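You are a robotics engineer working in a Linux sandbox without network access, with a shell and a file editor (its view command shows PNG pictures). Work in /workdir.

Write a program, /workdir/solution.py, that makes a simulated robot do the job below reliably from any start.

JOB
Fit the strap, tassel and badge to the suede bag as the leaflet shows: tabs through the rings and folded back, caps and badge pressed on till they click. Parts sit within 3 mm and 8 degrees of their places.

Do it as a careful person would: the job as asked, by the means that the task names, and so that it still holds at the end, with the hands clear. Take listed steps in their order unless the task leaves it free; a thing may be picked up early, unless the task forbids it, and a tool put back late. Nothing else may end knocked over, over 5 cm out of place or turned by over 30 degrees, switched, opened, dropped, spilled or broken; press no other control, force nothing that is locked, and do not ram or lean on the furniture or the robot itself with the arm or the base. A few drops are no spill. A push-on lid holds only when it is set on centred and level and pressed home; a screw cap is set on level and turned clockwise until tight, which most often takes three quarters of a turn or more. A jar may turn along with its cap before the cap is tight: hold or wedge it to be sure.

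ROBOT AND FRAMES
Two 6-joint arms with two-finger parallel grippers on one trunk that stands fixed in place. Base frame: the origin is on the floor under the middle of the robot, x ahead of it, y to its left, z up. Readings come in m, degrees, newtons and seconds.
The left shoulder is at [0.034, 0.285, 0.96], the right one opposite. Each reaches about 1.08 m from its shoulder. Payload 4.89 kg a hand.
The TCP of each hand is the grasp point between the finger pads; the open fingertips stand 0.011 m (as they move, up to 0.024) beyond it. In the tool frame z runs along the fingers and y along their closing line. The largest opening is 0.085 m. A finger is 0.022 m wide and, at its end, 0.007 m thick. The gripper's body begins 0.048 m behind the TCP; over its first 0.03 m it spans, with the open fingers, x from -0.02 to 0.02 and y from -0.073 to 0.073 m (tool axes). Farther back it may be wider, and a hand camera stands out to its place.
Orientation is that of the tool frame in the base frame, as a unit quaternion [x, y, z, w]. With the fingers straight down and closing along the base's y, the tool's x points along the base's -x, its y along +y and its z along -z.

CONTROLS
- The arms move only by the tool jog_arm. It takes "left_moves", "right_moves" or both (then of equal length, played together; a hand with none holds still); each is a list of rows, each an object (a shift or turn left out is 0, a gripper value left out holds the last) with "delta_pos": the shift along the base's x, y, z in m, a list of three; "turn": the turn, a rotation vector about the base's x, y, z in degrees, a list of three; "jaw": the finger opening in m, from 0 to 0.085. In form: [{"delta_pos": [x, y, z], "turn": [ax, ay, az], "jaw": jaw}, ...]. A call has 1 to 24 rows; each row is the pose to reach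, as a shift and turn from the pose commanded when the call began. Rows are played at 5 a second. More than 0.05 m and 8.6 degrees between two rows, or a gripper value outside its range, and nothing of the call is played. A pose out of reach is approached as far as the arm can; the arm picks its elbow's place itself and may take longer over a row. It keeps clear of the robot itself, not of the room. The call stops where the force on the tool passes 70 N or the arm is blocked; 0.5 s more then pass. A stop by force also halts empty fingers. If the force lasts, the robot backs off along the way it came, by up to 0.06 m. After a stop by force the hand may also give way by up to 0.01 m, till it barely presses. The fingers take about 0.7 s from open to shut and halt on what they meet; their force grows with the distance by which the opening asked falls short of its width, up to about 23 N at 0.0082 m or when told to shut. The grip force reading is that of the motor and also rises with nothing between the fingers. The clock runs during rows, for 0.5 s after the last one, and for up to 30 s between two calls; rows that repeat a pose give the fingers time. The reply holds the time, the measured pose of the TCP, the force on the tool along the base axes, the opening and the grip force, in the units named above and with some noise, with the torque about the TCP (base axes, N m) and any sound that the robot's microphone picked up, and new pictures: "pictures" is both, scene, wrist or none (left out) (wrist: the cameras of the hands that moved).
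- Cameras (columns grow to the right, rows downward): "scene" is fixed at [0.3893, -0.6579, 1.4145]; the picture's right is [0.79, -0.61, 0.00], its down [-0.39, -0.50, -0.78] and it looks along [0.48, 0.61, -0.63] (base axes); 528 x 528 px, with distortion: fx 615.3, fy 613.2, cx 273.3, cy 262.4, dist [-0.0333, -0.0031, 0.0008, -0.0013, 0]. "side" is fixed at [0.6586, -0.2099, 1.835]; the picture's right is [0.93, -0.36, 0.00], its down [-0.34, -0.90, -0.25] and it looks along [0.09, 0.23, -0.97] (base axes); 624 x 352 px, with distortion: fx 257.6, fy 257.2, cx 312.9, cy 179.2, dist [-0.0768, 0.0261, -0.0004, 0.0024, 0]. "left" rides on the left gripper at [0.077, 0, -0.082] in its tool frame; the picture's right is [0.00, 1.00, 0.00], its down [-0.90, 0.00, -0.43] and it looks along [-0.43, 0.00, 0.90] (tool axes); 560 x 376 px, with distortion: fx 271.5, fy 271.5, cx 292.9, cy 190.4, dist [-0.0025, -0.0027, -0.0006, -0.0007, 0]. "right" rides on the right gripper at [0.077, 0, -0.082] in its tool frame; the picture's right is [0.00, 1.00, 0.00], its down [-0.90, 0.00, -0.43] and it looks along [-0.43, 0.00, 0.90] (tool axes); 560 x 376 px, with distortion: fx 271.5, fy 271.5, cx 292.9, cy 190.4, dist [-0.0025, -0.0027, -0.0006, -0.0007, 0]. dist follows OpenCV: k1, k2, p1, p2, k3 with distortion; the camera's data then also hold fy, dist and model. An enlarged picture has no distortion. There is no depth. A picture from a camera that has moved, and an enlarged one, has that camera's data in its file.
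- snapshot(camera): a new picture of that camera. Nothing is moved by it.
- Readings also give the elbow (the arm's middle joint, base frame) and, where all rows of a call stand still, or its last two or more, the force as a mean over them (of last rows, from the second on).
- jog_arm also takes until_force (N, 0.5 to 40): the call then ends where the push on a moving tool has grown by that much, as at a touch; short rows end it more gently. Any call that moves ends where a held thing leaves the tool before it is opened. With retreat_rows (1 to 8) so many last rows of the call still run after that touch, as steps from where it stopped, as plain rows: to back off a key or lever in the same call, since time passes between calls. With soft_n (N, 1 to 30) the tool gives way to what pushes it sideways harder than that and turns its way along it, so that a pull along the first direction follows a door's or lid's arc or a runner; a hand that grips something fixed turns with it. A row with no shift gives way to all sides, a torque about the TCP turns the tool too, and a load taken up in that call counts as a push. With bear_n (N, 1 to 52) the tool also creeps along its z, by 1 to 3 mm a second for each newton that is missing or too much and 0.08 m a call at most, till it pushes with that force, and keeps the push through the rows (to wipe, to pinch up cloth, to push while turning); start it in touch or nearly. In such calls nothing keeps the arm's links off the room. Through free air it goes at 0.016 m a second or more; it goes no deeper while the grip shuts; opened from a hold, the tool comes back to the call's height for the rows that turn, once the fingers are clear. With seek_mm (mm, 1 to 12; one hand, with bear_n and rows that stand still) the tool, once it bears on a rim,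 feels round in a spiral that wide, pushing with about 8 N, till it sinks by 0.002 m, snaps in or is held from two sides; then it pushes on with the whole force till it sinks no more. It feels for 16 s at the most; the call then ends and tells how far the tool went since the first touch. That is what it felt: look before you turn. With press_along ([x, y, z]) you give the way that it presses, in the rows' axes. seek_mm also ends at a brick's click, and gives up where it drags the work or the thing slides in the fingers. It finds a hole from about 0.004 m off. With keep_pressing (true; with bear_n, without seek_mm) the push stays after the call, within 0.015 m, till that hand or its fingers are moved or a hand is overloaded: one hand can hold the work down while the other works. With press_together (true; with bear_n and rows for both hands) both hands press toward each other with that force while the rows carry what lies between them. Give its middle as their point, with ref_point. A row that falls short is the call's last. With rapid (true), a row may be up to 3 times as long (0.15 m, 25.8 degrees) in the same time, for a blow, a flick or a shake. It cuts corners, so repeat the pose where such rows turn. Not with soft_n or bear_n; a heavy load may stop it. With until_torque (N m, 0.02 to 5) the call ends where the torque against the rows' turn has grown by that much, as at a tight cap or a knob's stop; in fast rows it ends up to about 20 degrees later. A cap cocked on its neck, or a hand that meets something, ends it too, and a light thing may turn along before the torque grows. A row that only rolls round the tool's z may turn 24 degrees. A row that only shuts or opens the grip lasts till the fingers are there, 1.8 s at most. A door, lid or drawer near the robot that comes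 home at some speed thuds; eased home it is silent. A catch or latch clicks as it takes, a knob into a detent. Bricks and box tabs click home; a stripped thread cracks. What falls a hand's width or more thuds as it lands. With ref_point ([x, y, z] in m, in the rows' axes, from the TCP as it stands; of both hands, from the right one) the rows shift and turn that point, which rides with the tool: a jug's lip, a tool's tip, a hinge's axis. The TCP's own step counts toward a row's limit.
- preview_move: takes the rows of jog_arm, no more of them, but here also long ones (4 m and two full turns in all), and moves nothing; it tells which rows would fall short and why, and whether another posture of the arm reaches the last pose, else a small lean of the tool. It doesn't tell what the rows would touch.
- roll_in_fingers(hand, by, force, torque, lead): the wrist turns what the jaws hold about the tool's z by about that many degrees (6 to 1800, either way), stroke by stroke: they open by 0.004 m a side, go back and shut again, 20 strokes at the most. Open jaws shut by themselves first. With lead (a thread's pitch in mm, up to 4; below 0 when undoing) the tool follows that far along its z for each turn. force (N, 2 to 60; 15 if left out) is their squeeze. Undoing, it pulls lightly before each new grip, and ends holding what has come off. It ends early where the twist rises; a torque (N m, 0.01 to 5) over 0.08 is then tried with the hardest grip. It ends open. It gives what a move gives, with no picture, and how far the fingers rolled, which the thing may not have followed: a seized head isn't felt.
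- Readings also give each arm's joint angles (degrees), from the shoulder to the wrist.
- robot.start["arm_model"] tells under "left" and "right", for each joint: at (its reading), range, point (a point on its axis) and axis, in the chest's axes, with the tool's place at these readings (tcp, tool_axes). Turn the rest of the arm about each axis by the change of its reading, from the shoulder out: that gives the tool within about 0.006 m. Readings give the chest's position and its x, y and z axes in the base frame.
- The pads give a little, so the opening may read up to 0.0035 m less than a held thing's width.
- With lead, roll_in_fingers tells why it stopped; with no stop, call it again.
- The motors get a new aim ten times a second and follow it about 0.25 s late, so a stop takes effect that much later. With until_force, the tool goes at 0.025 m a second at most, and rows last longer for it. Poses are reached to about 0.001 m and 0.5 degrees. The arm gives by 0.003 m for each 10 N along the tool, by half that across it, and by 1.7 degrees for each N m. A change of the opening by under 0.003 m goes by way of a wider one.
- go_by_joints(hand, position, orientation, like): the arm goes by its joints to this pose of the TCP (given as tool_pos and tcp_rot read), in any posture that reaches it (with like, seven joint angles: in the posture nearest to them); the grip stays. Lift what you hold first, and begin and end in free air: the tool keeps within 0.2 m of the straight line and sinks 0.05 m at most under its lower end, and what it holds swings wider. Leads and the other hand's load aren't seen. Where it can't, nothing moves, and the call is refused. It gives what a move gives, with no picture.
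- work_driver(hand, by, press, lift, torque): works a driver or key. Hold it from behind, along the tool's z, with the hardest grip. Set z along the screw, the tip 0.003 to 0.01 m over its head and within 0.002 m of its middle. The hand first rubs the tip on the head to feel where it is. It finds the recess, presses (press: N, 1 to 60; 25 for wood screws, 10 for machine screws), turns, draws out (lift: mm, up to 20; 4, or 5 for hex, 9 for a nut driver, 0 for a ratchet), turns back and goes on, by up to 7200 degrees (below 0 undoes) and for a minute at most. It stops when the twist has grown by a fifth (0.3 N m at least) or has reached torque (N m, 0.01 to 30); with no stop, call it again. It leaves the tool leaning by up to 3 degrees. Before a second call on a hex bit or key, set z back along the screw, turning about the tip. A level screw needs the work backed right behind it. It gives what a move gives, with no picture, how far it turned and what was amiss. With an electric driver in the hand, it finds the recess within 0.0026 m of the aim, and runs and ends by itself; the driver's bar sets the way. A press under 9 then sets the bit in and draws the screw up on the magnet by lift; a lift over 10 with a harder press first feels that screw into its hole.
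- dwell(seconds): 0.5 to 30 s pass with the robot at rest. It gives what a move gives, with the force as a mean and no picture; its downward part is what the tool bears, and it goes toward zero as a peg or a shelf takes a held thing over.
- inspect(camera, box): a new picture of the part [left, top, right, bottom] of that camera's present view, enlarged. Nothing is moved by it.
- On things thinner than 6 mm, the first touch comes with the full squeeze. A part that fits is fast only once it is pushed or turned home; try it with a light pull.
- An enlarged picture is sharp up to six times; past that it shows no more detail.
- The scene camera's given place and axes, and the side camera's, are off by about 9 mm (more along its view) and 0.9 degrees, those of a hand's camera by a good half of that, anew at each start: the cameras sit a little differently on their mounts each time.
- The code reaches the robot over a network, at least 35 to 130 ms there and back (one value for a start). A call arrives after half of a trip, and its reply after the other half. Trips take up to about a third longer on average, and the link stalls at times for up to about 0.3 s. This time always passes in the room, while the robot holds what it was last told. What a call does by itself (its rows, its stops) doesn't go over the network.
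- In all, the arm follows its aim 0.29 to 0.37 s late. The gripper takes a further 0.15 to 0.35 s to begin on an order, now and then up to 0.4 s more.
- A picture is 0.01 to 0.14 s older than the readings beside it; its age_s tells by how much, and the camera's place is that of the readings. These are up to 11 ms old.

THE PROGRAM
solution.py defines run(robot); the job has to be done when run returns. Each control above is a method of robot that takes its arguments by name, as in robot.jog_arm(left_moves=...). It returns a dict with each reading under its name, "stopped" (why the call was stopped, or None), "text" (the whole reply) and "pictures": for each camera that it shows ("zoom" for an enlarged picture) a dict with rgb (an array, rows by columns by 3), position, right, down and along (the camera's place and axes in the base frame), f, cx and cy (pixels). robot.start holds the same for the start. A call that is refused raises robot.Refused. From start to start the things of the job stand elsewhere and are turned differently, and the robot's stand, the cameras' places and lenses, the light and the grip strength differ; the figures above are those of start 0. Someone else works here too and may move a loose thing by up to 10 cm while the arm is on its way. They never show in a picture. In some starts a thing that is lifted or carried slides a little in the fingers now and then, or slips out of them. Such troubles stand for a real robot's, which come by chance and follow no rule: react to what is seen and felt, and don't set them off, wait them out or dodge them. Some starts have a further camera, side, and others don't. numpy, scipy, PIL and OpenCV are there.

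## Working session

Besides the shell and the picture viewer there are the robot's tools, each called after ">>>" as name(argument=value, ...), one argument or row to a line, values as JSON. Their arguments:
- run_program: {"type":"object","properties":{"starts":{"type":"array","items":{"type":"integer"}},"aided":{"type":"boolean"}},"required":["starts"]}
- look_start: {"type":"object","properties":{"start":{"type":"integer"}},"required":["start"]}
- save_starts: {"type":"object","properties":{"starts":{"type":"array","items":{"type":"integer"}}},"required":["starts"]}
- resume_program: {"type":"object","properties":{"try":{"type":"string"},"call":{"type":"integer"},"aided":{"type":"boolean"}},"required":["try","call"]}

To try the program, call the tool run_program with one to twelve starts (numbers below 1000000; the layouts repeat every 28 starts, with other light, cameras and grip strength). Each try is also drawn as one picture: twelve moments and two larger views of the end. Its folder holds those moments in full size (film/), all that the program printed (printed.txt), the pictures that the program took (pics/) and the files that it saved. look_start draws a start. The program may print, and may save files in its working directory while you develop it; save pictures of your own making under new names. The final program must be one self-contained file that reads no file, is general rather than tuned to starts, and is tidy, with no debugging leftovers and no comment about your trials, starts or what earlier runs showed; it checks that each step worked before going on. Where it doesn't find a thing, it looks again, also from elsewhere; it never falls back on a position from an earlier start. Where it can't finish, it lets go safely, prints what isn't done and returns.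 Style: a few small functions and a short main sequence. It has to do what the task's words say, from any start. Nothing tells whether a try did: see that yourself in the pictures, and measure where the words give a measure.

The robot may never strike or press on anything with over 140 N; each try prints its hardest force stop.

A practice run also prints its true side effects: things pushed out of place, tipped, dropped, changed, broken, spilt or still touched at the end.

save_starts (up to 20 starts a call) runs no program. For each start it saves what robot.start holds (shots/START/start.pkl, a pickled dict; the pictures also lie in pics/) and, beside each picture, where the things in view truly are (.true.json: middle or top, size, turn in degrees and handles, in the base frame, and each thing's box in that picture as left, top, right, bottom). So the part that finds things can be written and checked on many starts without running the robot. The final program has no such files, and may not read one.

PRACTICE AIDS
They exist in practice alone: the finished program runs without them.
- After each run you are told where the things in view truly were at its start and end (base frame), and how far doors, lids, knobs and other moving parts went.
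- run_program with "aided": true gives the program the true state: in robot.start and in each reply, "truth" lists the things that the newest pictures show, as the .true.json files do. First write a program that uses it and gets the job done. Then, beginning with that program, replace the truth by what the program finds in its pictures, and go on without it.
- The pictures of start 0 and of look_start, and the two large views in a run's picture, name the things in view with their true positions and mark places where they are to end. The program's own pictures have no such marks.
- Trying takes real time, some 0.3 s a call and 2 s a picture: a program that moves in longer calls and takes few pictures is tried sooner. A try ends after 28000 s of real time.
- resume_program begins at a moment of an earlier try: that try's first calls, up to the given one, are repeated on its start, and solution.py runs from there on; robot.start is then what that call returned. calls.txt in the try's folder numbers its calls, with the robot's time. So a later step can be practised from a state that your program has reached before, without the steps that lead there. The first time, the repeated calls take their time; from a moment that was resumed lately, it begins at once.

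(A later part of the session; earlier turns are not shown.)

```bash
cd /workdir && cat dev/devtools.py dev/off.py dev/data.py dev/e8.py /tmp/t.py; nproc; free -g
```

```text
# ---- dev only
import time, pickle, re
np.set_printoptions(precision=4,suppress=True,linewidth=200)
class Spy:
    def __init__(s,robot,verbose=True):
        s._r=robot; s.start=robot.start; s.Refused=robot.Refused; s.n=0; s.log=[]; s.verbose=verbose; s.last=dict(robot.start); s.t0=time.time()
        s.truth=robot.start.get('truth',[]); s.tag=''
    def __getattr__(s,name):
        def f(**k):
            r=getattr(s._r,name)(**k); s.n+=1; s.last.update(r); s.truth=r.get('truth',s.truth)
            if r.get('pictures'): s.log.append({**s.last,'n':s.n,'args':k,'tag':s.tag,'pictures':{c:{a:v for a,v in p.items() if a!='rgb'} for c,p in r['pictures'].items()}})
            if s.verbose and 't' in r:
                ex=[re.sub(r'\(.... ?. hand\): the force on the tool changed.*','F',l)[:130] for l in r['text'].split('\n') if not l.startswith(('left_','right_','chest','t:','left joints','right joints'))]
                for h in ('left','right'):
                    if h+'_moves' in k: print(s.n,f"t{r['t']}",h[0],r[h+'_tool_pos'],'F',r[h+'_contact_force'],'w',r[h+'_width'],*ex)
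            return r
        return f
    def things(s,name): return [t for t in s.truth if name in t['name']]
    def pose(s,t): return shift(*t['centre'])@turn(z=t['yaw'])
    def bag(s): t=s.things('bag')[0]; return at_height(s.pose(t)@shift(y=-0.005),0)
    def rel(s,B,*names):
        print('   ',*[f"{t['name'][:9]} {(carry(inverse(B),t['centre'])*1000).round(1)} "+(str(t['now']) if 'now' in t else f"{wrapped(t.get('yaw',0)-heading(B)):.0f} {t.get('tilt')}")+';' for t in s.truth if any(n in t['name'] for n in names)])
    def save(s): pickle.dump(s.log,open('log.pkl','wb')); print('real',round(time.time()-s.t0))
def zoomat(body,hand,P,size):
    x=carry(inverse(hand.pose@shift(0.0765,0,-0.0813)@turn(y=-25.45)@turn(z=90)),P)
    u,v=285+271*x[0]/x[2],190+271*x[1]/x[2]; hh=min(376,271*size/x[2])/2; hw=hh*560/376
    u=np.clip(u,hw,560-hw);v=np.clip(v,hh,376-hh)
    body.call('inspect',camera=hand.side,box=[int(u-hw),int(v-hh),int(u+hw),int(v+hh)])
# offline helpers
from data import *
globals().update(lib())
class FakeHand:
    def __init__(s,side): s.side=side; s.offset=np.eye(4); s.mount=MOUNT.copy(); s.width=0.085
def mkview(e,hands):
    side=e['args']['camera']; h=hands[side]; h.width=e[side+'_width']; v=View(h,e['pictures']['zoom']); v.rgb=e['pictures']['zoom']['rgb']; v.e=e; return v
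def tpose(t): return shift(*t['centre'])@turn(z=t['yaw'])
def things(e,n): return [t for t in e['truth'] if n in t['name']]
def tbag(e): return at_height(tpose(things(e,'bag')[0])@shift(y=-0.005),0)
def draw(v,items,scale=1,edges=False,mask=True):
    im=cv2.resize(v.rgb,None,fx=scale,fy=scale,interpolation=cv2.INTER_CUBIC)
    if mask:
        m=cv2.resize(np.uint8(v.clear),None,fx=scale,fy=scale,interpolation=0); im[cv2.morphologyEx(m,cv2.MORPH_GRADIENT,np.ones((2,2)))>0]=(0,255,255)
    if edges:
        for p in v.places[:-1]: im[int((p[1]+.5)*scale),int((p[0]+.5)*scale)]=(255,255,0)
    for shape,pose in items:
        rim,shown,pl,wt,miss=v.match(shape,pose[None])
        for p,m in zip(v.pixels(rim[0][shown[0]]),miss[0][shown[0]]):
            cv2.circle(im,(int(((p[0]+.5)*scale-.5)*16),int(((p[1]+.5)*scale-.5)*16)),14,(0,255,0) if m<0.0003 else (255,0,255),-1,cv2.LINE_AA,4)
    return im
def ortho(v,F,x,y,z,res):
    X,Y=np.meshgrid(np.arange(x[0],x[1],res),np.arange(y[1],y[0],-res)); p=v.project(carry(F,np.dstack([X,Y,X*0+z]))).astype(np.float32)
    return cv2.remap(v.rgb,p[...,0],p[...,1],cv2.INTER_CUBIC)
def hands(run,cal=True):
    H={k:FakeHand(k) for k in SIDES}; L=[e for e in pickle.load(open(f'/workdir/runs/{run}/log.pkl','rb')) if 'zoom' in e['pictures']]
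    for k,h in H.items():
        d=[e[k+'_tool_pos']-(camera_pose(e['pictures']['zoom'])@inverse(MOUNT))[:3,3] for e in L if e['args']['camera']==k]
        if d: h.offset=shift(*np.median(d,0))
        if cal: h.mount=pickle.load(open('/workdir/dev/cal.pkl','rb'))[run][k]
    return H
import pickle,cv2,numpy as np,glob,sys,time
sys.path.insert(0,'/workdir/dev'); from mont import mont
np.set_printoptions(precision=4,suppress=True,linewidth=200)
def load(run):
    L=pickle.load(open(f'/workdir/runs/{run}/log.pkl','rb'))
    L=[e for e in L if 'zoom' in e['pictures']]
    fs=sorted(glob.glob(f'/workdir/runs/{run}/pics/*_zoom.png'),key=lambda f:int(f.split('/')[-1].split('_')[0]))[-len(L):]
    assert len(fs)==len(L),(len(fs),len(L))
    for e,f in zip(L,fs): e['file']=f; e['pictures']['zoom']['rgb']=cv2.imread(f)[...,::-1].copy()
    return L
def lib():
    g={}
    for f in sorted(glob.glob('/workdir/src/*.py')): exec(compile(open(f).read(),f,'exec'),g)
    return g
S12=(0,2,4,7,9,10,12,13)
up=lambda p,z: shift(z=z)@p
def reaching(side,point,roll,back,least=0):
    d=unit((np.array(point)-ARM_BASE*(1,SIDES[side],1))*(1,1,0))
    for lean in range(least,50,5):
        along=d*np.sin(np.radians(lean))-UP*np.cos(np.radians(lean))
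        pose=rolled(side,np.array(point)-back*along,along,roll)
        if spare_reach(side,pose)>0.015 and spare_reach(side,at_height(pose,max(pose[2,3],0.92)))>0.005: break
    return pose
HOME={k:shift(0.68,0.28*v,1.12)@pointing(0) for k,v in SIDES.items()}
def survey(s,b,tag):
    b.play({h:route(h.side,[h.pose,HOME[h.side]],0.046) for h in b.hands},jaw=0.085)
    s.tag=tag
    for h in b.hands:
        b.call('inspect',camera=h.side,box=[0,0,560,376])
def run(robot):
    s=Spy(robot,False); b=Body(s); B=s.bag()
    try:
        survey(s,b,'survey0')
        goal=shift(0.76,max(B[1,3],0.0)+0.03,0); c=[]
        for h in b.hands:
            for yaw in (0,180):
                for lean in (0,15,-15,30,-30):
                    G=shift(0,0.03,0.818)@pointing(yaw,lean)@shift(z=-0.017)
                    way=[shift(*((1-t)*B[:3,3]+t*goal[:3,3]))@turn(z=(1-t)*heading(B))@G for t in np.linspace(0,1,24)]
                    r=[wrist_roll(h.side,w) for w in way]
                    sp=min(spare_reach(h.side,w) for w in way+[up(way[0],0.07)])
                    if sp>0.005 and np.abs(np.diff(r)).max()<50: c.append((abs(lean)-sp,h,way))
        _,h,way=min(c,key=lambda c:c[0])
        h.move(up(way[0],0.07),jaw=0.03); s.tag='tab'; b.call('inspect',camera=h.side,box=[0,0,560,376])
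        h.move(way[0]); h.grip(0); s.verbose=True
        h.move(up(way[0],0.008)); b.play({h:[up(w,0.008) for w in way[:12]]}); print(b.reading[h.side+'_ft_torque']); b.play({h:[up(w,0.008) for w in way[12:]]}); s.verbose=False; h.move(way[-1]); h.grip(0.03); h.move(up(way[-1],0.08))
        survey(s,b,'survey1'); print(round(heading(B))); s.rel(goal,'bag','mid'); B=s.bag()
        s.tag='tile'
        for h in b.hands:
            for box in ([0,0,300,260],[260,0,560,260]): b.call('inspect',camera=h.side,box=box)
        b.call('snapshot',camera='scene'); T=list(s.truth)
        for h in b.hands:
            s.tag='cal'
            for roll,lean in ((-120,0),(0,20),(120,0)):
                h.move(reaching(h.side,carry(B,[0,0.02,0.8]),roll,0.14,lean)); b.call('inspect',camera=h.side,box=[0,0,560,376])
            for t in T:
                if any(n in t['name'] for n in (('ring',) if h.side=='left' else ('cap','tassel','badge'))):
                    s.tag=(t['name'],t['centre']); big='cap' not in t['name']
                    P=reaching(h.side,t['centre'],0,0.10); h.move(at_height(h.pose,max(0.92,h.pose[2,3])),at_height(P,0.92),P,jaw=0.06); zoomat(b,h,t['centre'],0.12 if big else 0.06)
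                    if big or t['tilt']: h.move(reaching(h.side,t['centre'],90*SIDES[h.side],0.10)); zoomat(b,h,t['centre'],0.12 if big else 0.06)
            h.move(at_height(h.pose,0.92),HOME[h.side])
    except Exception as e: print('ERR',repr(e))
    finally: s.save(); print(s.last['t'])
import sys; sys.path.insert(0,'dev')
from off import *
def err(P,T): return ((P-T)[:2,3]*1000).round(1).tolist(),round(wrapped(heading(P)-heading(T)),1)
for s in S12:
    r=f'012_start{s}'; L=load(r); H=hands(r,False); V=[mkview(e,H) for e in L if e['tag']=='survey0']
    t=time.time(); sc,P=find_flat(BAG,V,'suede',BAG_TOP); t1=time.time(); sb,Q=find_flat(BOARD,V,'wood',BOARD_TOP)
    print(s,'bag',round(sc,2),err(P,tbag(V[0].e)),'board',round(sb,2),err(Q,tpose(things([e for e in L if things(e,'board')][0],'board')[0])),round(t1-t,2),round(time.time()-t1,2))
    if s in(10,13): continue
    H=hands(r); B=at_height(tbag([e for e in L if e['tag']=='cal'][0]),BAG_TOP)
    def allowed(p): q=carry(inverse(B),p); return ~((abs(q[:,0])<.155)&(abs(q[:,1])<.115))&(p[:,0]>.56)&(p[:,0]<1.05)
    for part,side,n,c in((RING,'left',60,4),(CAP,'right',20,8),(TASSEL,'right',3,1),(BADGE,'right',3,1)):
        V=[mkview(e,H) for e in L if e['tag']=='tile' and e['args']['camera']==side]; t=time.time()
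        sp=spots(V,part.colour,TABLE+(.012 if part is not BADGE else .024),min(part.width,.014),n,allowed)
        def ground(p): q=carry(inverse(Q),p); return [p[0],p[1],RAIL_TOP if part is BADGE else BOARD_TOP if abs(q[0])<.1 and abs(q[1])<.12 else TABLE]
        seeds=np.concatenate([lying_poses(part,ground(p),20 if part is not CAP else 90) for p in sp])
        F=search(part.shape,V,seeds,FLAT if part is CAP else LOOSE,.005,.0007,c); T={tuple(t['centre']):t for v in V for t in things(v.e,part.name)}; o=[]
        for sc,P in F:
            tt=min(T.values(),key=lambda t:np.linalg.norm(t['centre']-P[:3,3])); o.append(f"{sc:.2f}:{np.linalg.norm(tt['centre']-P[:3,3])*1000:.0f}mm t{tilt(P):.0f}/{tt['tilt']}")
        print('   ',part.name,len(sp),*o,round(time.time()-t,2),sep=' | ')
2
               total        used        free      shared  buff/cache   available
Mem:               3           0           3           0           0           3
Swap:              0           0           0
```

```bash
cd /workdir; ls v | head -80; ls runs; ls shots shots/0 shots/0/pics; cat dev/mont.py dev/tab.py
```

```text
a.png
b.png
c.png
002_start0
003_start0
004_start0
005_start33
005_start5
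006_start0
006_start13
006_start2
007_start0
007_start13
008_start0
008_start5
009_start0
010_start5
011_start13
012_start0
012_start10
012_start12
012_start13
012_start2
012_start4
012_start7
012_start9
shots:
0
1
10
11
12
13
2
3
4
5
6
7
8
9

shots/0:
pics
start.pkl

shots/0/pics:
000_left.json
000_left.png
000_left.true.json
000_right.json
000_right.png
000_right.true.json
000_scene.json
000_scene.png
000_scene.true.json
000_side.json
000_side.png
000_side.true.json
import sys
from PIL import Image, ImageDraw
def mont(files,out,cols=3,scale=1.0,label=True):
    ims=[Image.open(f).convert('RGB') if isinstance(f,str) else Image.fromarray(f) for f in files]
    w=int(max(i.width for i in ims)*scale);h=int(max(i.height for i in ims)*scale)
    rows=(len(ims)+cols-1)//cols
    M=Image.new('RGB',(w*cols,h*rows))
    for k,i in enumerate(ims):
        i=i.resize((int(i.width*scale),int(i.height*scale)),Image.LANCZOS)
        if label and isinstance(files[k],str): ImageDraw.Draw(i).text((3,3),'/'.join(files[k].split('/')[-3:]),fill=(255,255,0))
        M.paste(i,((k%cols)*w,(k//cols)*h))
    M.save(out)
if __name__=='__main__':
    mont(sys.argv[4:],sys.argv[1],int(sys.argv[2]),float(sys.argv[3]))
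import pickle,sys,json,glob
for s in map(int,sys.argv[1:]):
    d=pickle.load(open(f'shots/{s}/start.pkl','rb'))
    T={}
    for f in glob.glob(f'shots/{s}/pics/*.true.json'):
        for t in json.load(open(f))['things']: T[(t['name'],tuple(t['centre']))]=t
    print('==',s,list(d['pictures']),d['left_tool_pos'],d['right_tool_pos'],d['chest position'])
    o=[]
    for k in sorted(T):
        t=T[k]
        if 'tab' in t['name']: continue
        o.append(f"{t['name'].split()[-1]} {t['centre'][0]:.3f},{t['centre'][1]:.3f},{t['centre'][2]:.3f} y{t.get('yaw')} t{t.get('tilt')}")
    print(' | '.join(o))
```

View /workdir/start0/pics/000_scene.png

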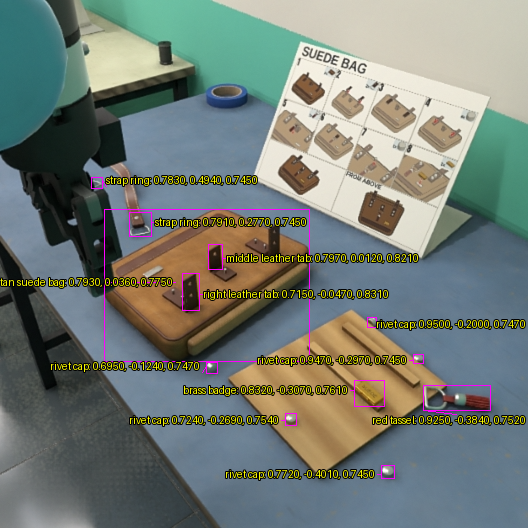

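```bash
cd /workdir && python dev/tab.py 0 1 2 3 4 5 6 7 8 9 10 11 12 13 | cut -c1-520; ls runs/002_start0/pics | head -40; python dev/mont.py v/a.png 5 0.72 shots/{0,1,2,3,4,5,6,7,8,9,10,11,12,13}/pics/000_scene.png
```

```text
== 0 ['scene', 'right', 'left', 'side'] [0.5263, 0.1925, 1.0959] [0.5178, -0.2147, 1.0906] [0.0, -0.0, 0.96]
badge 0.832,-0.307,0.761 y-91.0 t0 | tassel 0.925,-0.384,0.752 y-135.0 t9 | cap 0.695,-0.124,0.747 y-175.0 t87 | cap 0.724,-0.269,0.754 y6.0 t0 | cap 0.772,-0.401,0.745 y-120.0 t0 | cap 0.947,-0.297,0.745 y-61.0 t0 | cap 0.950,-0.200,0.747 y-92.0 t85 | ring 0.783,0.494,0.745 y6.0 t0 | ring 0.791,0.277,0.745 y-19.0 t0 | bag 0.793,0.036,0.775 y-171.0 t0
== 1 ['scene', 'right', 'left', 'side'] [0.543, 0.1396, 1.0265] [0.6113, -0.3326, 1.0071] [0.0001, -0.0001, 0.96]
badge 0.780,-0.370,0.761 y-90.0 t0 | strap 0.761,0.226,0.757 yNone tNone | tassel 0.626,-0.216,0.751 y21.0 t20 | board 0.768,-0.320,0.749 y-90.0 t0 | cap 0.698,-0.246,0.754 y-86.0 t0 | cap 0.725,-0.418,0.754 y-171.0 t0 | cap 0.814,-0.251,0.754 y-20.0 t0 | cap 0.891,-0.215,0.747 y163.0 t87 | cap 0.907,-0.324,0.745 y97.0 t0 | ring 0.677,0.345,0.745 y-179.0 t0 | ring 0.763,0.272,0.745 y-153.0 t0 | bag 0.767,0.021,0.775 y-81.0 t0
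== 2 ['scene', 'right', 'left', 'side'] [0.6349, 0.196, 1.0301] [0.5646, -0.4076, 1.0117] [-0.0002, 0.0, 0.96]
badge 0.739,-0.459,0.761 y-106.0 t0 | strap 0.740,0.402,0.749 yNone tNone | tassel 0.668,-0.437,0.756 y49.0 t0 | board 0.742,-0.407,0.749 y-106.0 t0 | cap 0.733,-0.246,0.745 y-85.0 t0 | cap 0.778,-0.510,0.754 y15.0 t0 | cap 0.783,-0.456,0.754 y107.0 t180 | cap 0.797,-0.361,0.754 y49.0 t0 | cap 0.826,-0.246,0.745 y40.0 t0 | ring 0.698,0.322,0.745 y19.0 t0 | ring 0.793,0.219,0.745 y-5.0 t0 | bag 0.747,-0.043,0.775 y-100.0 t0
== 3 ['scene', 'right', 'left', 'side'] [0.5167, 0.2174, 1.1046] [0.6914, -0.3355, 0.9998] [-0.0, 0.0001, 0.9601]
badge 0.773,-0.265,0.761 y-77.0 t0 | strap 0.681,0.373,0.751 yNone tNone | tassel 0.678,-0.215,0.756 y-65.0 t0 | board 0.750,-0.219,0.749 y-77.0 t0 | cap 0.843,-0.383,0.745 y-112.0 t0 | cap 0.858,-0.246,0.754 y8.0 t0 | cap 0.889,-0.155,0.747 y94.0 t85 | cap 0.892,-0.393,0.745 y-174.0 t0 | cap 0.917,-0.115,0.745 y73.0 t0 | ring 0.593,0.197,0.745 y-4.0 t0 | ring 0.618,0.411,0.745 y-66.0 t0 | bag 0.796,0.072,0.775 y-180.0 t0
== 4 ['scene', 'right', 'left', 'side'] [0.62, 0.2854, 1.0363] [0.5263, -0.192, 1.108] [0.0, -0.0, 0.9599]
badge 0.805,-0.318,0.761 y-91.0 t0 | strap 0.767,0.452,0.754 yNone tNone | tassel 0.747,-0.113,0.747 y-133.0 t0 | cap 0.756,-0.386,0.745 y-146.0 t0 | cap 0.911,-0.059,0.745 y171.0 t0 | cap 0.925,-0.173,0.745 y19.0 t0 | cap 0.961,-0.252,0.745 y80.0 t0 | cap 0.997,-0.236,0.745 y-175.0 t0 | ring 0.663,0.403,0.756 y120.0 t98 | ring 0.811,0.607,0.745 y141.0 t0 | bag 0.774,0.112,0.775 y1.0 t0
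== 5 ['scene', 'right', 'left', 'side'] [0.5959, 0.0855, 1.005] [0.6548, -0.3494, 1.0786] [0.0001, -0.0, 0.96]
badge 0.758,-0.356,0.761 y-95.0 t0 | strap 0.757,0.364,0.750 yNone tNone | tassel 0.976,-0.292,0.747 y63.0 t0 | board 0.751,-0.305,0.749 y-95.0 t0 | cap 0.608,-0.167,0.745 y-147.0 t0 | cap 0.741,-0.436,0.745 y59.0 t0 | cap 0.741,-0.174,0.747 y179.0 t87 | cap 0.801,-0.350,0.754 y-5.0 t0 | cap 0.836,-0.398,0.754 y-47.0 t0 | ring 0.629,0.322,0.745 y-33.0 t0 | ring 0.682,0.239,0.745 y-67.0 t0 | bag 0.859,0.032,0.775 y-16.0 t0
== 6 ['scene', 'right', 'left', 'side'] [0.6109, 0.0646, 1.0028] [0.5396, -0.4472, 1.0362] [0.0002, -0.0002, 0.9602]
badge 0.811,-0.581,0.761 y-77.0 t0 | strap 0.745,0.192,0.757 yNone tNone | tassel 0.724,-0.584,0.756 y59.0 t0 | board 0.788,-0.535,0.749 y-77.0 t0 | cap 0.597,-0.319,0.745 y-115.0 t0 | cap 0.745,-0.467,0.754 y71.0 t0 | cap 0.807,-0.440,0.754 y-160.0 t0 | cap 0.856,-0.383,0.747 y-166.0 t85 | cap 0.924,-0.550,0.745 y152.0 t0 | ring 0.713,0.077,0.745 y74.0 t0 | ring 0.830,0.244,0.745 y-102.0 t0 | bag 0.866,-0.186,0.775 y-64.0 t0
== 7 ['scene', 'right', 'left', 'side'] [0.6395, 0.1435, 1.0115] [0.6716, -0.3166, 1.079] [-0.0, -0.0, 0.9599]
badge 0.798,-0.465,0.761 y-99.0 t0 | strap 0.643,0.303,0.766 yNone tNone | tassel 0.671,-0.134,0.747 y-161.0 t0 | board 0.795,-0.414,0.749 y-99.0 t0 | cap 0.744,-0.247,0.745 y-30.0 t0 | cap 0.745,-0.145,0.745 y176.0 t0 | cap 0.851,-0.369,0.754 y97.0 t0 | cap 0.970,-0.278,0.745 y150.0 t0 | cap 0.998,-0.400,0.745 y59.0 t0 | ring 0.686,0.378,0.745 y9.0 t0 | ring 0.764,0.318,0.745 y122.0 t0 | bag 0.900,-0.088,0.775 y94.0 t0
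== 8 ['scene', 'right', 'left', 'side'] [0.682, 0.3126, 1.0673] [0.6581, -0.3092, 1.0893] [0.0, 0.0001, 0.9601]
badge 0.756,-0.234,0.761 y-82.0 t0 | strap 0.691,0.293,0.760 yNone tNone | tassel 0.652,-0.214,0.756 y108.0 t0 | board 0.737,-0.186,0.749 y-82.0 t0 | cap 0.695,-0.285,0.754 y-67.0 t0 | cap 0.852,-0.171,0.754 y109.0 t0 | cap 0.881,-0.357,0.745 y-46.0 t0 | cap 0.894,-0.103,0.745 y-77.0 t0 | cap 0.923,-0.151,0.745 y-171.0 t0 | ring 0.661,0.300,0.745 y-166.0 t0 | ring 0.750,0.505,0.745 y159.0 t0 | bag 0.851,0.073,0.775 y178.0 t0
== 9 ['scene', 'right', 'left', 'side'] [0.5457, 0.1279, 1.0231] [0.6205, -0.3892, 1.0472] [0.0, -0.0, 0.9599]
badge 0.825,-0.489,0.761 y-81.0 t0 | strap 0.594,0.273,0.657 yNone tNone | tassel 0.723,-0.536,0.756 y-112.0 t0 | board 0.805,-0.441,0.749 y-81.0 t0 | cap 0.683,-0.422,0.754 y-62.0 t0 | cap 0.694,-0.303,0.745 y96.0 t0 | cap 0.822,-0.299,0.745 y-156.0 t0 | cap 0.852,-0.368,0.754 y-175.0 t0 | cap 0.967,-0.335,0.745 y140.0 t0 | ring 0.649,0.312,0.746 y-73.0 t180 | ring 0.676,0.252,0.745 y84.0 t0 | bag 0.858,-0.072,0.775 y-151.0 t0
== 10 ['scene', 'right', 'left', 'side'] [0.5538, 0.085, 1.0256] [0.6884, -0.3787, 1.0179] [0.0001, -0.0, 0.96]
badge 0.761,-0.459,0.761 y-91.0 t0 | strap 0.778,0.148,0.758 yNone tNone | tassel 0.633,-0.485,0.758 y76.0 t35 | board 0.750,-0.409,0.749 y-91.0 t0 | cap 0.824,-0.278,0.745 y-102.0 t0 | cap 0.858,-0.546,0.745 y155.0 t0 | cap 0.865,-0.505,0.754 y-115.0 t0 | cap 0.905,-0.325,0.745 y-65.0 t0 | cap 0.924,-0.262,0.745 y-114.0 t0 | ring 0.709,0.167,0.745 y171.0 t0 | ring 0.718,0.325,0.745 y-139.0 t0 | bag 0.766,-0.098,0.775 y-90.0 t0
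== 11 ['scene', 'right', 'left', 'side'] [0.5371, 0.1599, 1.0616] [0.654, -0.3511, 1.0269] [-0.0001, 0.0002, 0.96]
badge 0.847,-0.287,0.761 y-72.0 t0 | tassel 0.768,-0.235,0.756 y76.0 t0 | board 0.821,-0.243,0.749 y-72.0 t0 | cap 0.603,-0.001,0.745 y45.0 t0 | cap 0.878,-0.415,0.745 y16.0 t0 | cap 0.894,-0.129,0.754 y-136.0 t0 | cap 0.900,-0.035,0.745 y177.0 t0 | cap 1.003,-0.259,0.745 y64.0 t0 | ring 0.679,0.372,0.749 y45.0 t17 | ring 0.753,0.432,0.745 y-5.0 t0 | bag 0.744,0.077,0.775 y-90.0 t0
== 12 ['scene', 'right', 'left', 'side'] [0.5653, 0.1925, 1.0916] [0.5966, -0.3202, 1.0806] [-0.0, -0.0001, 0.9599]
badge 0.733,-0.367,0.761 y-88.0 t0 | tassel 0.865,-0.317,0.753 y-89.0 t8 | board 0.720,-0.318,0.749 y-88.0 t0 | cap 0.641,-0.318,0.754 y-14.0 t0 | cap 0.695,-0.289,0.754 y33.0 t0 | cap 0.747,-0.209,0.747 y-158.0 t85 | cap 0.779,-0.409,0.754 y143.0 t0 | cap 0.814,-0.435,0.745 y-97.0 t180 | ring 0.695,0.254,0.745 y-101.0 t0 | ring 0.788,0.459,0.745 y-117.0 t0 | bag 0.838,-0.017,0.775 y106.0 t0
== 13 ['scene', 'right', 'left', 'side'] [0.5585, 0.0484, 1.0961] [0.5867, -0.4043, 1.0888] [0.0, -0.0, 0.9598]
badge 0.780,-0.570,0.761 y-90.0 t0 | strap 0.780,0.147,0.749 yNone tNone | tassel 0.613,-0.495,0.747 y-143.0 t0 | board 0.768,-0.520,0.749 y-90.0 t0 | cap 0.631,-0.570,0.745 y-67.0 t180 | cap 0.749,-0.453,0.754 y-9.0 t0 | cap 0.770,-0.665,0.745 y-9.0 t0 | cap 0.843,-0.385,0.745 y152.0 t0 | cap 0.915,-0.530,0.745 y-114.0 t0 | ring 0.630,0.175,0.756 y17.0 t103 | ring 0.744,0.265,0.745 y-111.0 t0 | bag 0.779,-0.132,0.775 y-5.0 t0
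000_left.json
000_left.png
000_right.json
000_right.png
000_scene.json
000_scene.png
000_side.json
000_side.png
001_zoom.json
001_zoom.png
002_zoom.json
002_zoom.png
003_zoom.json
003_zoom.png
004_zoom.json
004_zoom.png
005_zoom.json
005_zoom.png
006_zoom.json
006_zoom.png
007_zoom.json
007_zoom.png
008_zoom.json
008_zoom.png
009_zoom.json
009_zoom.png
```

View /workdir/v/a.png

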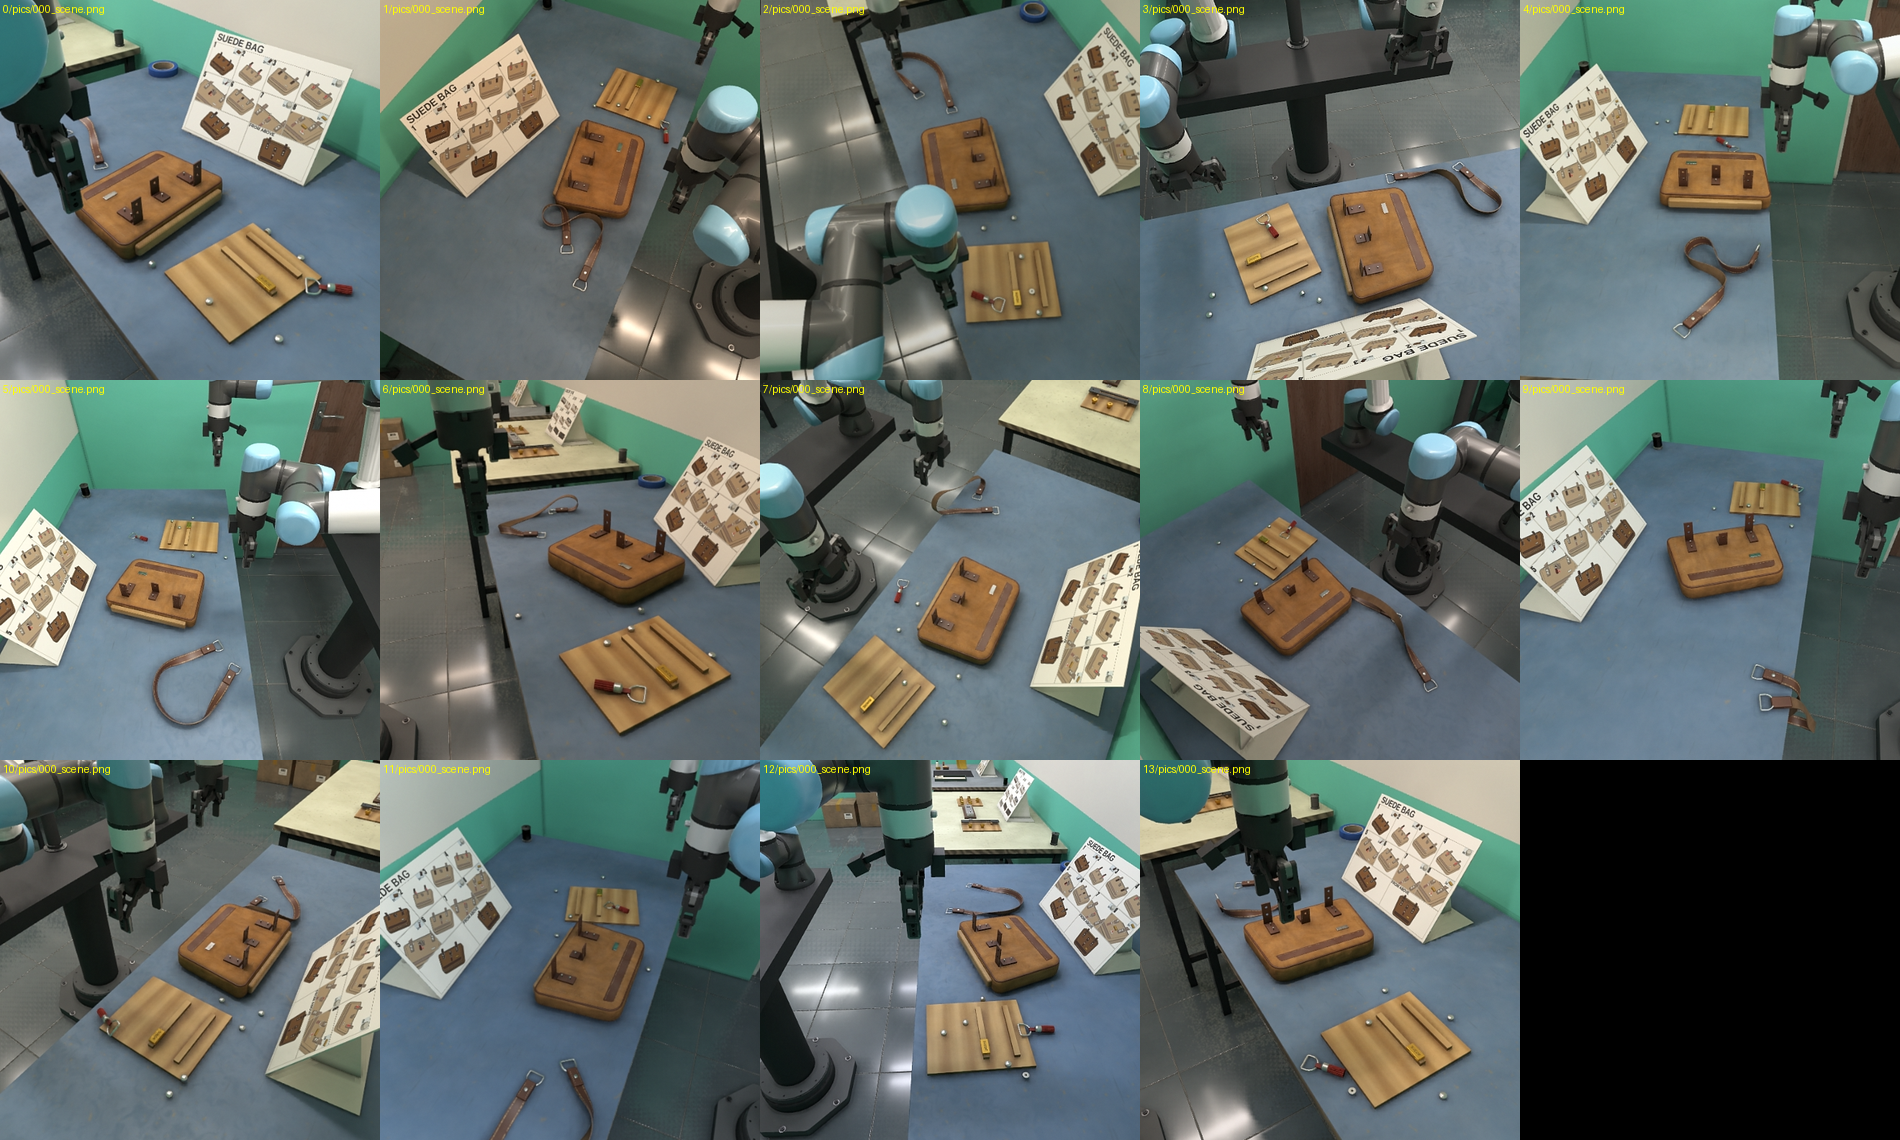

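```bash
cd /workdir && cat dev/e1.py dev/e2.py dev/e5.py dev/e6.py dev/e7.py; ls runs/003_start0/pics | grep png | wc -l
```

```text
def run(robot):
    import os; print(os.getcwd(), os.cpu_count())
    b=Bot(robot)
    r=b.move('right',[0.70,-0.05,0.93],ori(20)); print(r['text']); print(list(r))
    r=b.call('snapshot',camera='right'); print(r['text'],list(r),{k:v for k,v in r['pictures']['right'].items() if k!='rgb'},b.dt)
    P=[0.712,-0.025,0.81]
    b.zoomat('right',P,0.09); print(b.dt)
    for yaw,tilt,p in [(99,0,[0.71,-0.03,0.92]),(99,25,[0.72,-0.09,0.90]),(9,30,[0.66,-0.03,0.87]),(-81,0,[0.71,-0.02,0.92]),(-81,25,[0.705,0.02,0.89])]:
        b.move('right',p,ori(yaw,tilt),hold=2)
        b.snap('right'); b.zoomat('right',P,0.09)
    b.move('right',[0.80,-0.3,0.95],ori(0)); b.snap('right')
    b.move('right',[0.92,-0.38,0.83],ori(0),jaw=0.04); b.snap('right'); b.zoomat('right',[0.925,-0.384,0.752],0.09)
    b.move('right',[0.93,-0.25,0.80],ori(0),jaw=0.02); b.snap('right'); b.zoomat('right',[0.95,-0.2,0.747],0.04);b.zoomat('right',[0.947,-0.297,0.745],0.04)
    b.move('right',[0.84,-0.3,0.82],ori(0),jaw=0.0); b.snap('right'); b.zoomat('right',[0.832,-0.307,0.761],0.05)
    b.move('left',[0.79,0.36,0.95],ori(0)); b.snap('left')
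    b.move('left',[0.80,0.277,0.82],ori(0)); b.snap('left'); b.zoomat('left',[0.791,0.277,0.745],0.07)
    b.move('left',[0.75,0.277,0.80],ori(-19,35)); b.snap('left'); b.zoomat('left',[0.791,0.277,0.745],0.07)
    print(robot.preview_move(left_moves=[dict(delta_pos=[0.4,-0.2,0])])['text'])
    b.save()
def run(robot):
    b=Bot(robot)
    by=-171.1; B=Rz(by); O=np.array([0.715,-0.047,0])-B.apply([0.09,0.075,0])
    bag=lambda x,y,z: O+B.apply([x,y,z])
    h='left'; c=np.array([0.791,0.277,0]); ry=-19
    g=c+Rz(ry).apply([0,0.016,0])
    b.move(h,g+[0,0,0.83],ori(ry+90),jaw=0.045)
    for i in range(3): b.say(h,b.call('dwell',seconds=0.5),g+[0,0,0.83])
    b.move(h,g+[0,0,0.775],ori(ry+90))
    b.move(h,g+[0,0,0.755],until_force=3,step=0.002)
    b.say(h,b.call('dwell',seconds=0.5))
    b.move(h,g+[0,0,0.766],jaw=0.045)
    b.move(h,jaw=0.0)
    b.snap(h); b.show('ring')
    b.move(h,g+[0,0,0.93]); b.snap(h); b.show('ring')
    b.move(h,[0.75,0.1,0.95],ori(0)); b.snap('scene')
    r=b.move(h,bag(0.09,0.113,0.895),ori(by+90)); print([t for t in r['truth'] if 'ring' in t['name']]); b.snap(h); b.show('ring','tab'); b.snap('scene')
    b.move(h,bag(0.09,0.113,0.83),until_force=5); b.snap(h);b.show('ring','tab')
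    b.move(h,bag(0.09,0.118,0.815),until_force=3,step=0.002); b.snap(h);b.show('ring','tab')
    b.zoomat('scene',bag(0.09,0.075,0.8),0.2)
    b.move(h,jaw=0.045); b.snap(h);b.show('ring','tab')
    b.move(h,bag(0.09,0.118,0.9)); b.snap(h);b.show('ring','tab'); b.zoomat('scene',bag(0.09,0.075,0.8),0.2); b.snap('scene')
    b.save()
def testA(s,b,B):
    c=B[:3,3]
    def P(h,a,z):
        sg=SIDES[h.side]; tip=carry(shift(*c)@turn(z=a),[-0.10*sg,0.119*sg,z])
        return shift(*tip)@pointing(a,0 if sg>0 else 20)@shift(z=-0.024)
    b.play({h:route(h.side,[h.pose,P(h,15,0.9),P(h,15,0.775)],0.04) for h in b.hands},jaw=0)
    for a0,a1 in((15,-20),(-20,-55)):
        b.play({h:[P(h,a,0.775) for a in np.linspace(a0,a1,10)[1:]] for h in b.hands},pictures='scene'); s.rel(B,'bag')
    b.play({h:route(h.side,[h.pose,P(h,-50,0.775),P(h,-50,0.9)],0.04) for h in b.hands}); s.rel(B,'bag')
def testC(s,b,B):
    h=b.right; up=lambda p,z: shift(z=z)@p; snap=lambda: b.call('snapshot',camera='right')
    T=s.pose(s.things('tassel')[0]); G=shift(0,0.014,0.018)@pointing(90)
    h.move(up(T@G,0.05),jaw=0.04); h.move(T@G); h.grip(0); snap()
    Q=B@shift(0,0.035-0.0415,0.804)@turn(z=180)@G
    print(wrist_roll('right',Q),spare_reach('right',Q))
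    h.move(up(T@G,0.14),up(Q,0.08)); snap(); s.rel(B,'tassel','mid')
    h.move(up(Q,0.01)@shift(x=0.004)); h.move(up(Q,0.005));h.move(up(Q,-0.008),until_force=3,step=0.003); s.rel(B,'tassel','mid')
    h.grip(0.04); h.move(up(Q,0.06));snap();s.rel(B,'tassel','mid')
    F=lambda y,z,x=0: B@shift(x,y,z+0.024)@pointing(90)
    h.move(F(0.012,0.87),F(0.012,0.826),jaw=0.009)
    h.move(F(0.03,0.822),F(0.045,0.815),F(0.052,0.809),step=0.008);s.rel(B,'tassel','mid')
    h.move(F(0.052,0.798),until_force=8,step=0.003);s.rel(B,'tassel','mid')
    h.move(F(0.052,0.86));zoomat(b,h,carry(B,[0,0.02,0.8]),0.12);s.rel(B,'tassel','mid')
    caps=sorted([t['centre'] for t in s.start['truth'] if 'cap' in t['name'] and t['tilt']==0])
    def cap(c,x,y,mode):
        C=shift(*c)@shift(z=0.021)@pointing(0)
        h.move(at_height(h.pose,0.91),at_height(C,0.91),up(C,0.015),jaw=0.03); h.move(C); h.grip(0); zoomat(b,h,c,0.04); print(s.things('cap')[0]['centre'],c)
        S=shift(*carry(B,[x,y,0.8145+0.021]))@pointing(0)
        h.move(at_height(C,0.91),at_height(S,0.91),up(S,0.006)); h.move(up(S,0.002)); zoomat(b,h,carry(B,[x,y,0.81]),0.04); s.rel(B,'cap')
        if mode==0:
            for f in (4,12,25):
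                r=h.move(up(S,-0.02),until_force=f,step=0.002); s.rel(B,'cap')
        else:
            b.play({h:[h.pose]*6},bear_n=25,**({'seek_mm':3} if mode==2 else {})); s.rel(B,'cap')
        h.grip(0.03); h.move(up(S,0.02)); zoomat(b,h,carry(B,[x,y,0.81]),0.05); s.rel(B,'cap','tassel','mid','right l')
    cap(caps[0],0,0.052,0)
    h.move(F(0.052,0.88),F(0.095,0.88,0.09),F(0.095,0.84,0.09),jaw=0.009)
    h.move(F(0.075,0.838,0.09),F(0.052,0.822,0.09),F(0.042,0.809,0.09),step=0.01); h.move(F(0.042,0.798,0.09),until_force=8,step=0.003)
    cap(caps[1],0.09,0.053,1)
    cap(caps[2],0.092,0.031,2)
    T=s.pose([t for t in s.start['truth'] if 'badge' in t['name']][0]); G=shift(z=0.022)@pointing(0)
    Q=B@shift(0.075,-0.04,0.802)@G; print(wrist_roll('right',T@G),wrist_roll('right',Q))
    h.move(at_height(h.pose,0.91),at_height(T@G,0.91),up(T@G,0.015),jaw=0.035); h.move(T@G); h.grip(0)
    h.move(at_height(h.pose,0.91),at_height(Q,0.91),up(Q,0.012)); zoomat(b,h,carry(B,[0.075,-0.04,0.8]),0.06);h.move(up(Q,0.003)); s.rel(B,'badge')
    for f in (4,12,25):
        r=h.move(up(Q,-0.02),until_force=f,step=0.002); s.rel(B,'badge')
    h.grip(0.035); h.move(up(Q,0.03)); zoomat(b,h,carry(B,[0.075,-0.04,0.8]),0.06); s.rel(B,'badge')
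def run(robot):
    s=Spy(robot); b=Body(s); B=s.bag()
    try: {-171:testA}.get(round(heading(B)),testC)(s,b,B)
    finally: s.save(); print(' '*2000)
up=lambda p,z: shift(z=z)@p
def testA(s,b,B):
    c=B[:3,3]
    def P(h,a,z):
        sg=SIDES[h.side]; tip=carry(shift(*c)@turn(z=a),[0.10*sg,0.119*sg,z])
        return shift(*tip)@pointing(a,20 if sg>0 else 0)@shift(z=-0.024)
    b.play({h:route(h.side,[h.pose,P(h,18,0.9),P(h,18,0.775)],0.04) for h in b.hands},jaw=0)
    for a0,a1 in((18,-20),(-20,-55)):
        b.play({h:[P(h,a,0.775) for a in np.linspace(a0,a1,10)[1:]] for h in b.hands},pictures='scene'); s.rel(B,'bag')
    b.play({h:route(h.side,[h.pose,P(h,-50,0.775),P(h,-50,0.9)],0.04) for h in b.hands}); s.rel(B,'bag')
def testB(s,b,B):
    h=b.left; snap=lambda c='left': b.call('snapshot',camera=c)
    G=shift(0,0.03,0.83)@pointing(90); B2=shift(0.75,0,0)
    h.move(up(B@G,0.08),B@G,jaw=0.04); h.grip(0); h.move(B2@G,step=0.015); s.rel(B2,'bag','tab'); h.grip(0.045); h.move(up(B2@G,0.12)); snap(); B=s.bag(); print(B[:3,3],heading(B))
    G=shift(0,0.016,0.021)@pointing(90)
    rings=sorted([t for t in s.start['truth'] if 'ring' in t['name']],key=lambda t:-t['centre'][0])
    for t,x in zip(rings,(0.09,-0.09)):
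        T=s.pose(t)@G; Q=B@shift(x,0.103,0.801)@G
        h.move(at_height(T,0.92),up(T,0.02)); h.move(T); h.grip(0)
        h.move(at_height(T,0.91),shift(y=-0.005)@up(Q,0.08)); snap(); s.rel(B,'ring','tab')
        h.move(shift(y=-0.005)@up(Q,0.02),up(Q,0.008)); h.move(up(Q,0.001)); s.rel(B,'ring'); h.grip(0.045); h.move(up(Q,0.1)); snap(); s.rel(B,'ring','tab')
    h.move(shift(0.72,0.2,1.0)@pointing(0)); snap(); h.move(shift(0.6,0.35,1.05)@pointing(0)); snap('scene')
    h=b.right
    F=lambda y,z,x: B@shift(x,y,z+0.024)@pointing(90)
    for x in (-0.09,0.09):
        h.move(at_height(h.pose,max(0.92,h.pose[2,3])),F(0.095,0.88,x),F(0.095,0.84,x),jaw=0.009)
        for y,z in ((0.075,0.838),(0.062,0.83),(0.052,0.822)):
            h.move(F(y,z,x),step=0.01); s.rel(B,'ring','tab')
        h.move(F(0.044,0.798,x),until_force=10,step=0.005); s.rel(B,'ring','tab')
        h.move(F(0.1,0.88,x)); snap('right'); s.rel(B,'ring','tab')
    h.move(shift(0.6,-0.25,1.05)@pointing(0)); snap('scene');s.rel(B,'ring','tab')
def run(robot):
    s=Spy(robot); b=Body(s); B=s.bag()
    try: {-171:testA}.get(round(heading(B)),testB)(s,b,B)
    finally: s.save(); print(' '*2000)
up=lambda p,z: shift(z=z)@p
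def hang(s,b,B):
    h=b.left; G=shift(0,0.016,0.021)@pointing(90); W=np.eye(4)
    T=s.pose(s.things('ring')[1])@G
    h.move(up(T,0.03),jaw=0.045); h.move(T); h.grip(0)
    H=shift(0.68,0.42,1.31)@pointing(90)
    h.move(at_height(H,1.0)); h.move(at_height(H,1.2)); s.rel(W,'ring');h.move(at_height(H,1.26),step=0.02); s.rel(W,'ring');h.move(H,step=0.02); s.rel(W,'ring')
    for i in range(8): b.call('dwell',seconds=0.5); print(s.last['t'],end=''); s.rel(W,'ring')
    b.right.move(shift(0.55,-0.15,1.05)@turn(z=90)@turn(y=-60)@pointing(180)); b.call('inspect',camera='right',box=[0,0,560,376])
    for y,z in((0.42,1.28),(0.40,1.25),(0.36,1.2),(0.2,0.95)):
        h.move(shift(0.68,y,z)@pointing(90)); s.rel(W,'ring'); b.call('inspect',camera='right',box=[0,0,560,376])
def seat(s,b,B):
    h=b.left; G=shift(0,0.016,0.021)@pointing(90);snap=lambda c='left': b.call('snapshot',camera=c)
    b.right.move(shift(0.6,-0.25,1.0)@pointing(0))
    Q=B@shift(-0.09,0.095,0.801)@G
    h.move(up(Q,0.08),up(Q,0.01),jaw=0.05); h.move(Q); h.grip(0); snap(); s.rel(B,'ring','left l')
    h.move(shift(y=0.008)@Q); s.rel(B,'ring','left l','bag'); h.grip(0.04);s.rel(B,'ring','left l')
    F=lambda y,z,x=-0.09: B@shift(x,y,z+0.024)@pointing(90)
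    h.move(up(Q,0.04)); h.move(F(0.044,0.835),F(0.044,0.82),jaw=0.009); h.move(F(0.044,0.798),until_force=10,step=0.005); s.rel(B,'ring','left l')
    h.move(F(0.1,0.86)); zoomat(b,h,carry(B,[-0.09,0.09,0.8]),0.1);s.rel(B,'ring','left l')
    b.call('dwell',seconds=3);s.rel(B,'ring','left l')
    h.move(B@shift(-0.13,0.08,0.85)@pointing(0,40),jaw=0.06);zoomat(b,h,carry(B,[-0.09,0.09,0.8]),0.06)
def press(s,b,B):
    h=b.right; F=lambda x,y,z: B@shift(x,y,z+0.024)@pointing(90)
    h.move(up(h.pose,0.05))
    for x,y in((0,0.053),(0.09,0.033),(0.09,0.055)):
        h.move(F(x,y,0.84),F(x,y,0.819),jaw=0)
        for f in (4,8,12,16,20,30):
            r=h.move(F(x,y,0.80),until_force=f,step=0.001); print(f,[t['centre'][2] for t in s.things('cap')])
            if 'snap' in r['text']: break
        h.move(F(x,y,0.84))
def run(robot):
    s=Spy(robot); b=Body(s); B=s.bag()
    try: {-171:hang,-1:seat,-5:press}[round(heading(B))](s,b,B)
    finally: s.save()
29
```

```bash
cd /workdir && python dev/mont.py v/a.png 3 0.8 runs/002_start0/pics/00{1,2,3,4,5,6,7,8,9}_zoom.png; python -c "
from PIL import Image; print(Image.open('v/a.png').size)"; cat shots/1/pics/000_side.true.json | head -c 3000
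```

```text
(1266, 1266)
{"time_s": 0.0, "things": [{"name": "tan suede bag", "centre": [0.767, 0.021, 0.775], "size": [0.31, 0.229, 0.07], "yaw": -81.0, "tilt": 0, "foot_top_z": [0.74, 0.809], "box": [251, 154, 356, 244]}, {"name": "red tassel", "centre": [0.626, -0.216, 0.751], "size": [0.04, 0.087, 0.016], "yaw": 21.0, "tilt": 20, "foot_top_z": [0.733, 0.768], "box": [373, 212, 398, 233]}, {"name": "strap ring", "centre": [0.677, 0.345, 0.745], "size": [0.04, 0.068, 0.012], "yaw": -179.0, "tilt": 0, "foot_top_z": [0.739, 0.751], "box": [204, 244, 225, 257]}, {"name": "strap ring", "centre": [0.763, 0.272, 0.745], "size": [0.04, 0.068, 0.012], "yaw": -153.0, "tilt": 0, "foot_top_z": [0.739, 0.751], "box": [220, 210, 241, 229]}, {"name": "rivet cap", "centre": [0.698, -0.246, 0.754], "size": [0.014, 0.014, 0.01], "yaw": -86.0, "tilt": 0, "foot_top_z": [0.749, 0.759]}, {"name": "rivet cap", "centre": [0.907, -0.324, 0.745], "size": [0.014, 0.014, 0.01], "yaw": 97.0, "tilt": 0, "foot_top_z": [0.74, 0.75]}, {"name": "rivet cap", "centre": [0.891, -0.215, 0.747], "size": [0.014, 0.014, 0.01], "yaw": 163.0, "tilt": 87, "foot_top_z": [0.737, 0.756]}, {"name": "rivet cap", "centre": [0.725, -0.418, 0.754], "size": [0.014, 0.014, 0.01], "yaw": -171.0, "tilt": 0, "foot_top_z": [0.749, 0.759]}, {"name": "rivet cap", "centre": [0.814, -0.251, 0.754], "size": [0.014, 0.014, 0.01], "yaw": -20.0, "tilt": 0, "foot_top_z": [0.749, 0.759]}, {"name": "brass badge", "centre": [0.78, -0.37, 0.761], "size": [0.038, 0.018, 0.007], "yaw": -90.0, "tilt": 0, "foot_top_z": [0.758, 0.765], "box": [410, 165, 422, 172]}, {"name": "rivet board", "centre": [0.768, -0.32, 0.749], "size": [0.2, 0.24, 0.018], "yaw": -90.0, "tilt": 0, "foot_top_z": [0.74, 0.758], "box": [364, 138, 441, 217]}, {"name": "middle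 leather tab", "centre": [0.791, 0.024, 0.821], "moves": "turns", "axis": [-0.15, 0.99, 0.0], "pivot": [0.791, 0.024, 0.803], "now": 0.0, "shut_open": [90.0, 0.0], "box": [298, 183, 305, 190]}, {"name": "left leather tab", "centre": [0.824, 0.12, 0.831], "moves": "turns", "axis": [0.15, -0.99, 0.0], "pivot": [0.824, 0.12, 0.803], "now": -0.0, "shut_open": [90.0, 0.0], "box": [265, 179, 274, 188]}, {"name": "looped shoulder strap", "centre": [0.761, 0.226, 0.757], "corners": [[0.841, 0.189, 0.765], [0.862, 0.223, 0.772], [0.665, 0.329, 0.745], [0.675, 0.218, 0.742]], "top_z": 0.796, "own_corners": [[0.665, 0.329, 0.745], [0.781, 0.264, 0.746], [0.76, 0.253, 0.746], [0.689, 0.329, 0.745]], "lies_open": 0.75, "box": [224, 184, 264, 251]}, {"name": "right leather tab", "centre": [0.85, -0.058, 0.831], "moves": "turns", "axis": [0.15, -0.99, 0.0], "pivot": [0.85, -0.058, 0.803], "now": -0.0, "shut_open": [90.0, 0.0], "box": [318, 159, 326, 168]}]}
```

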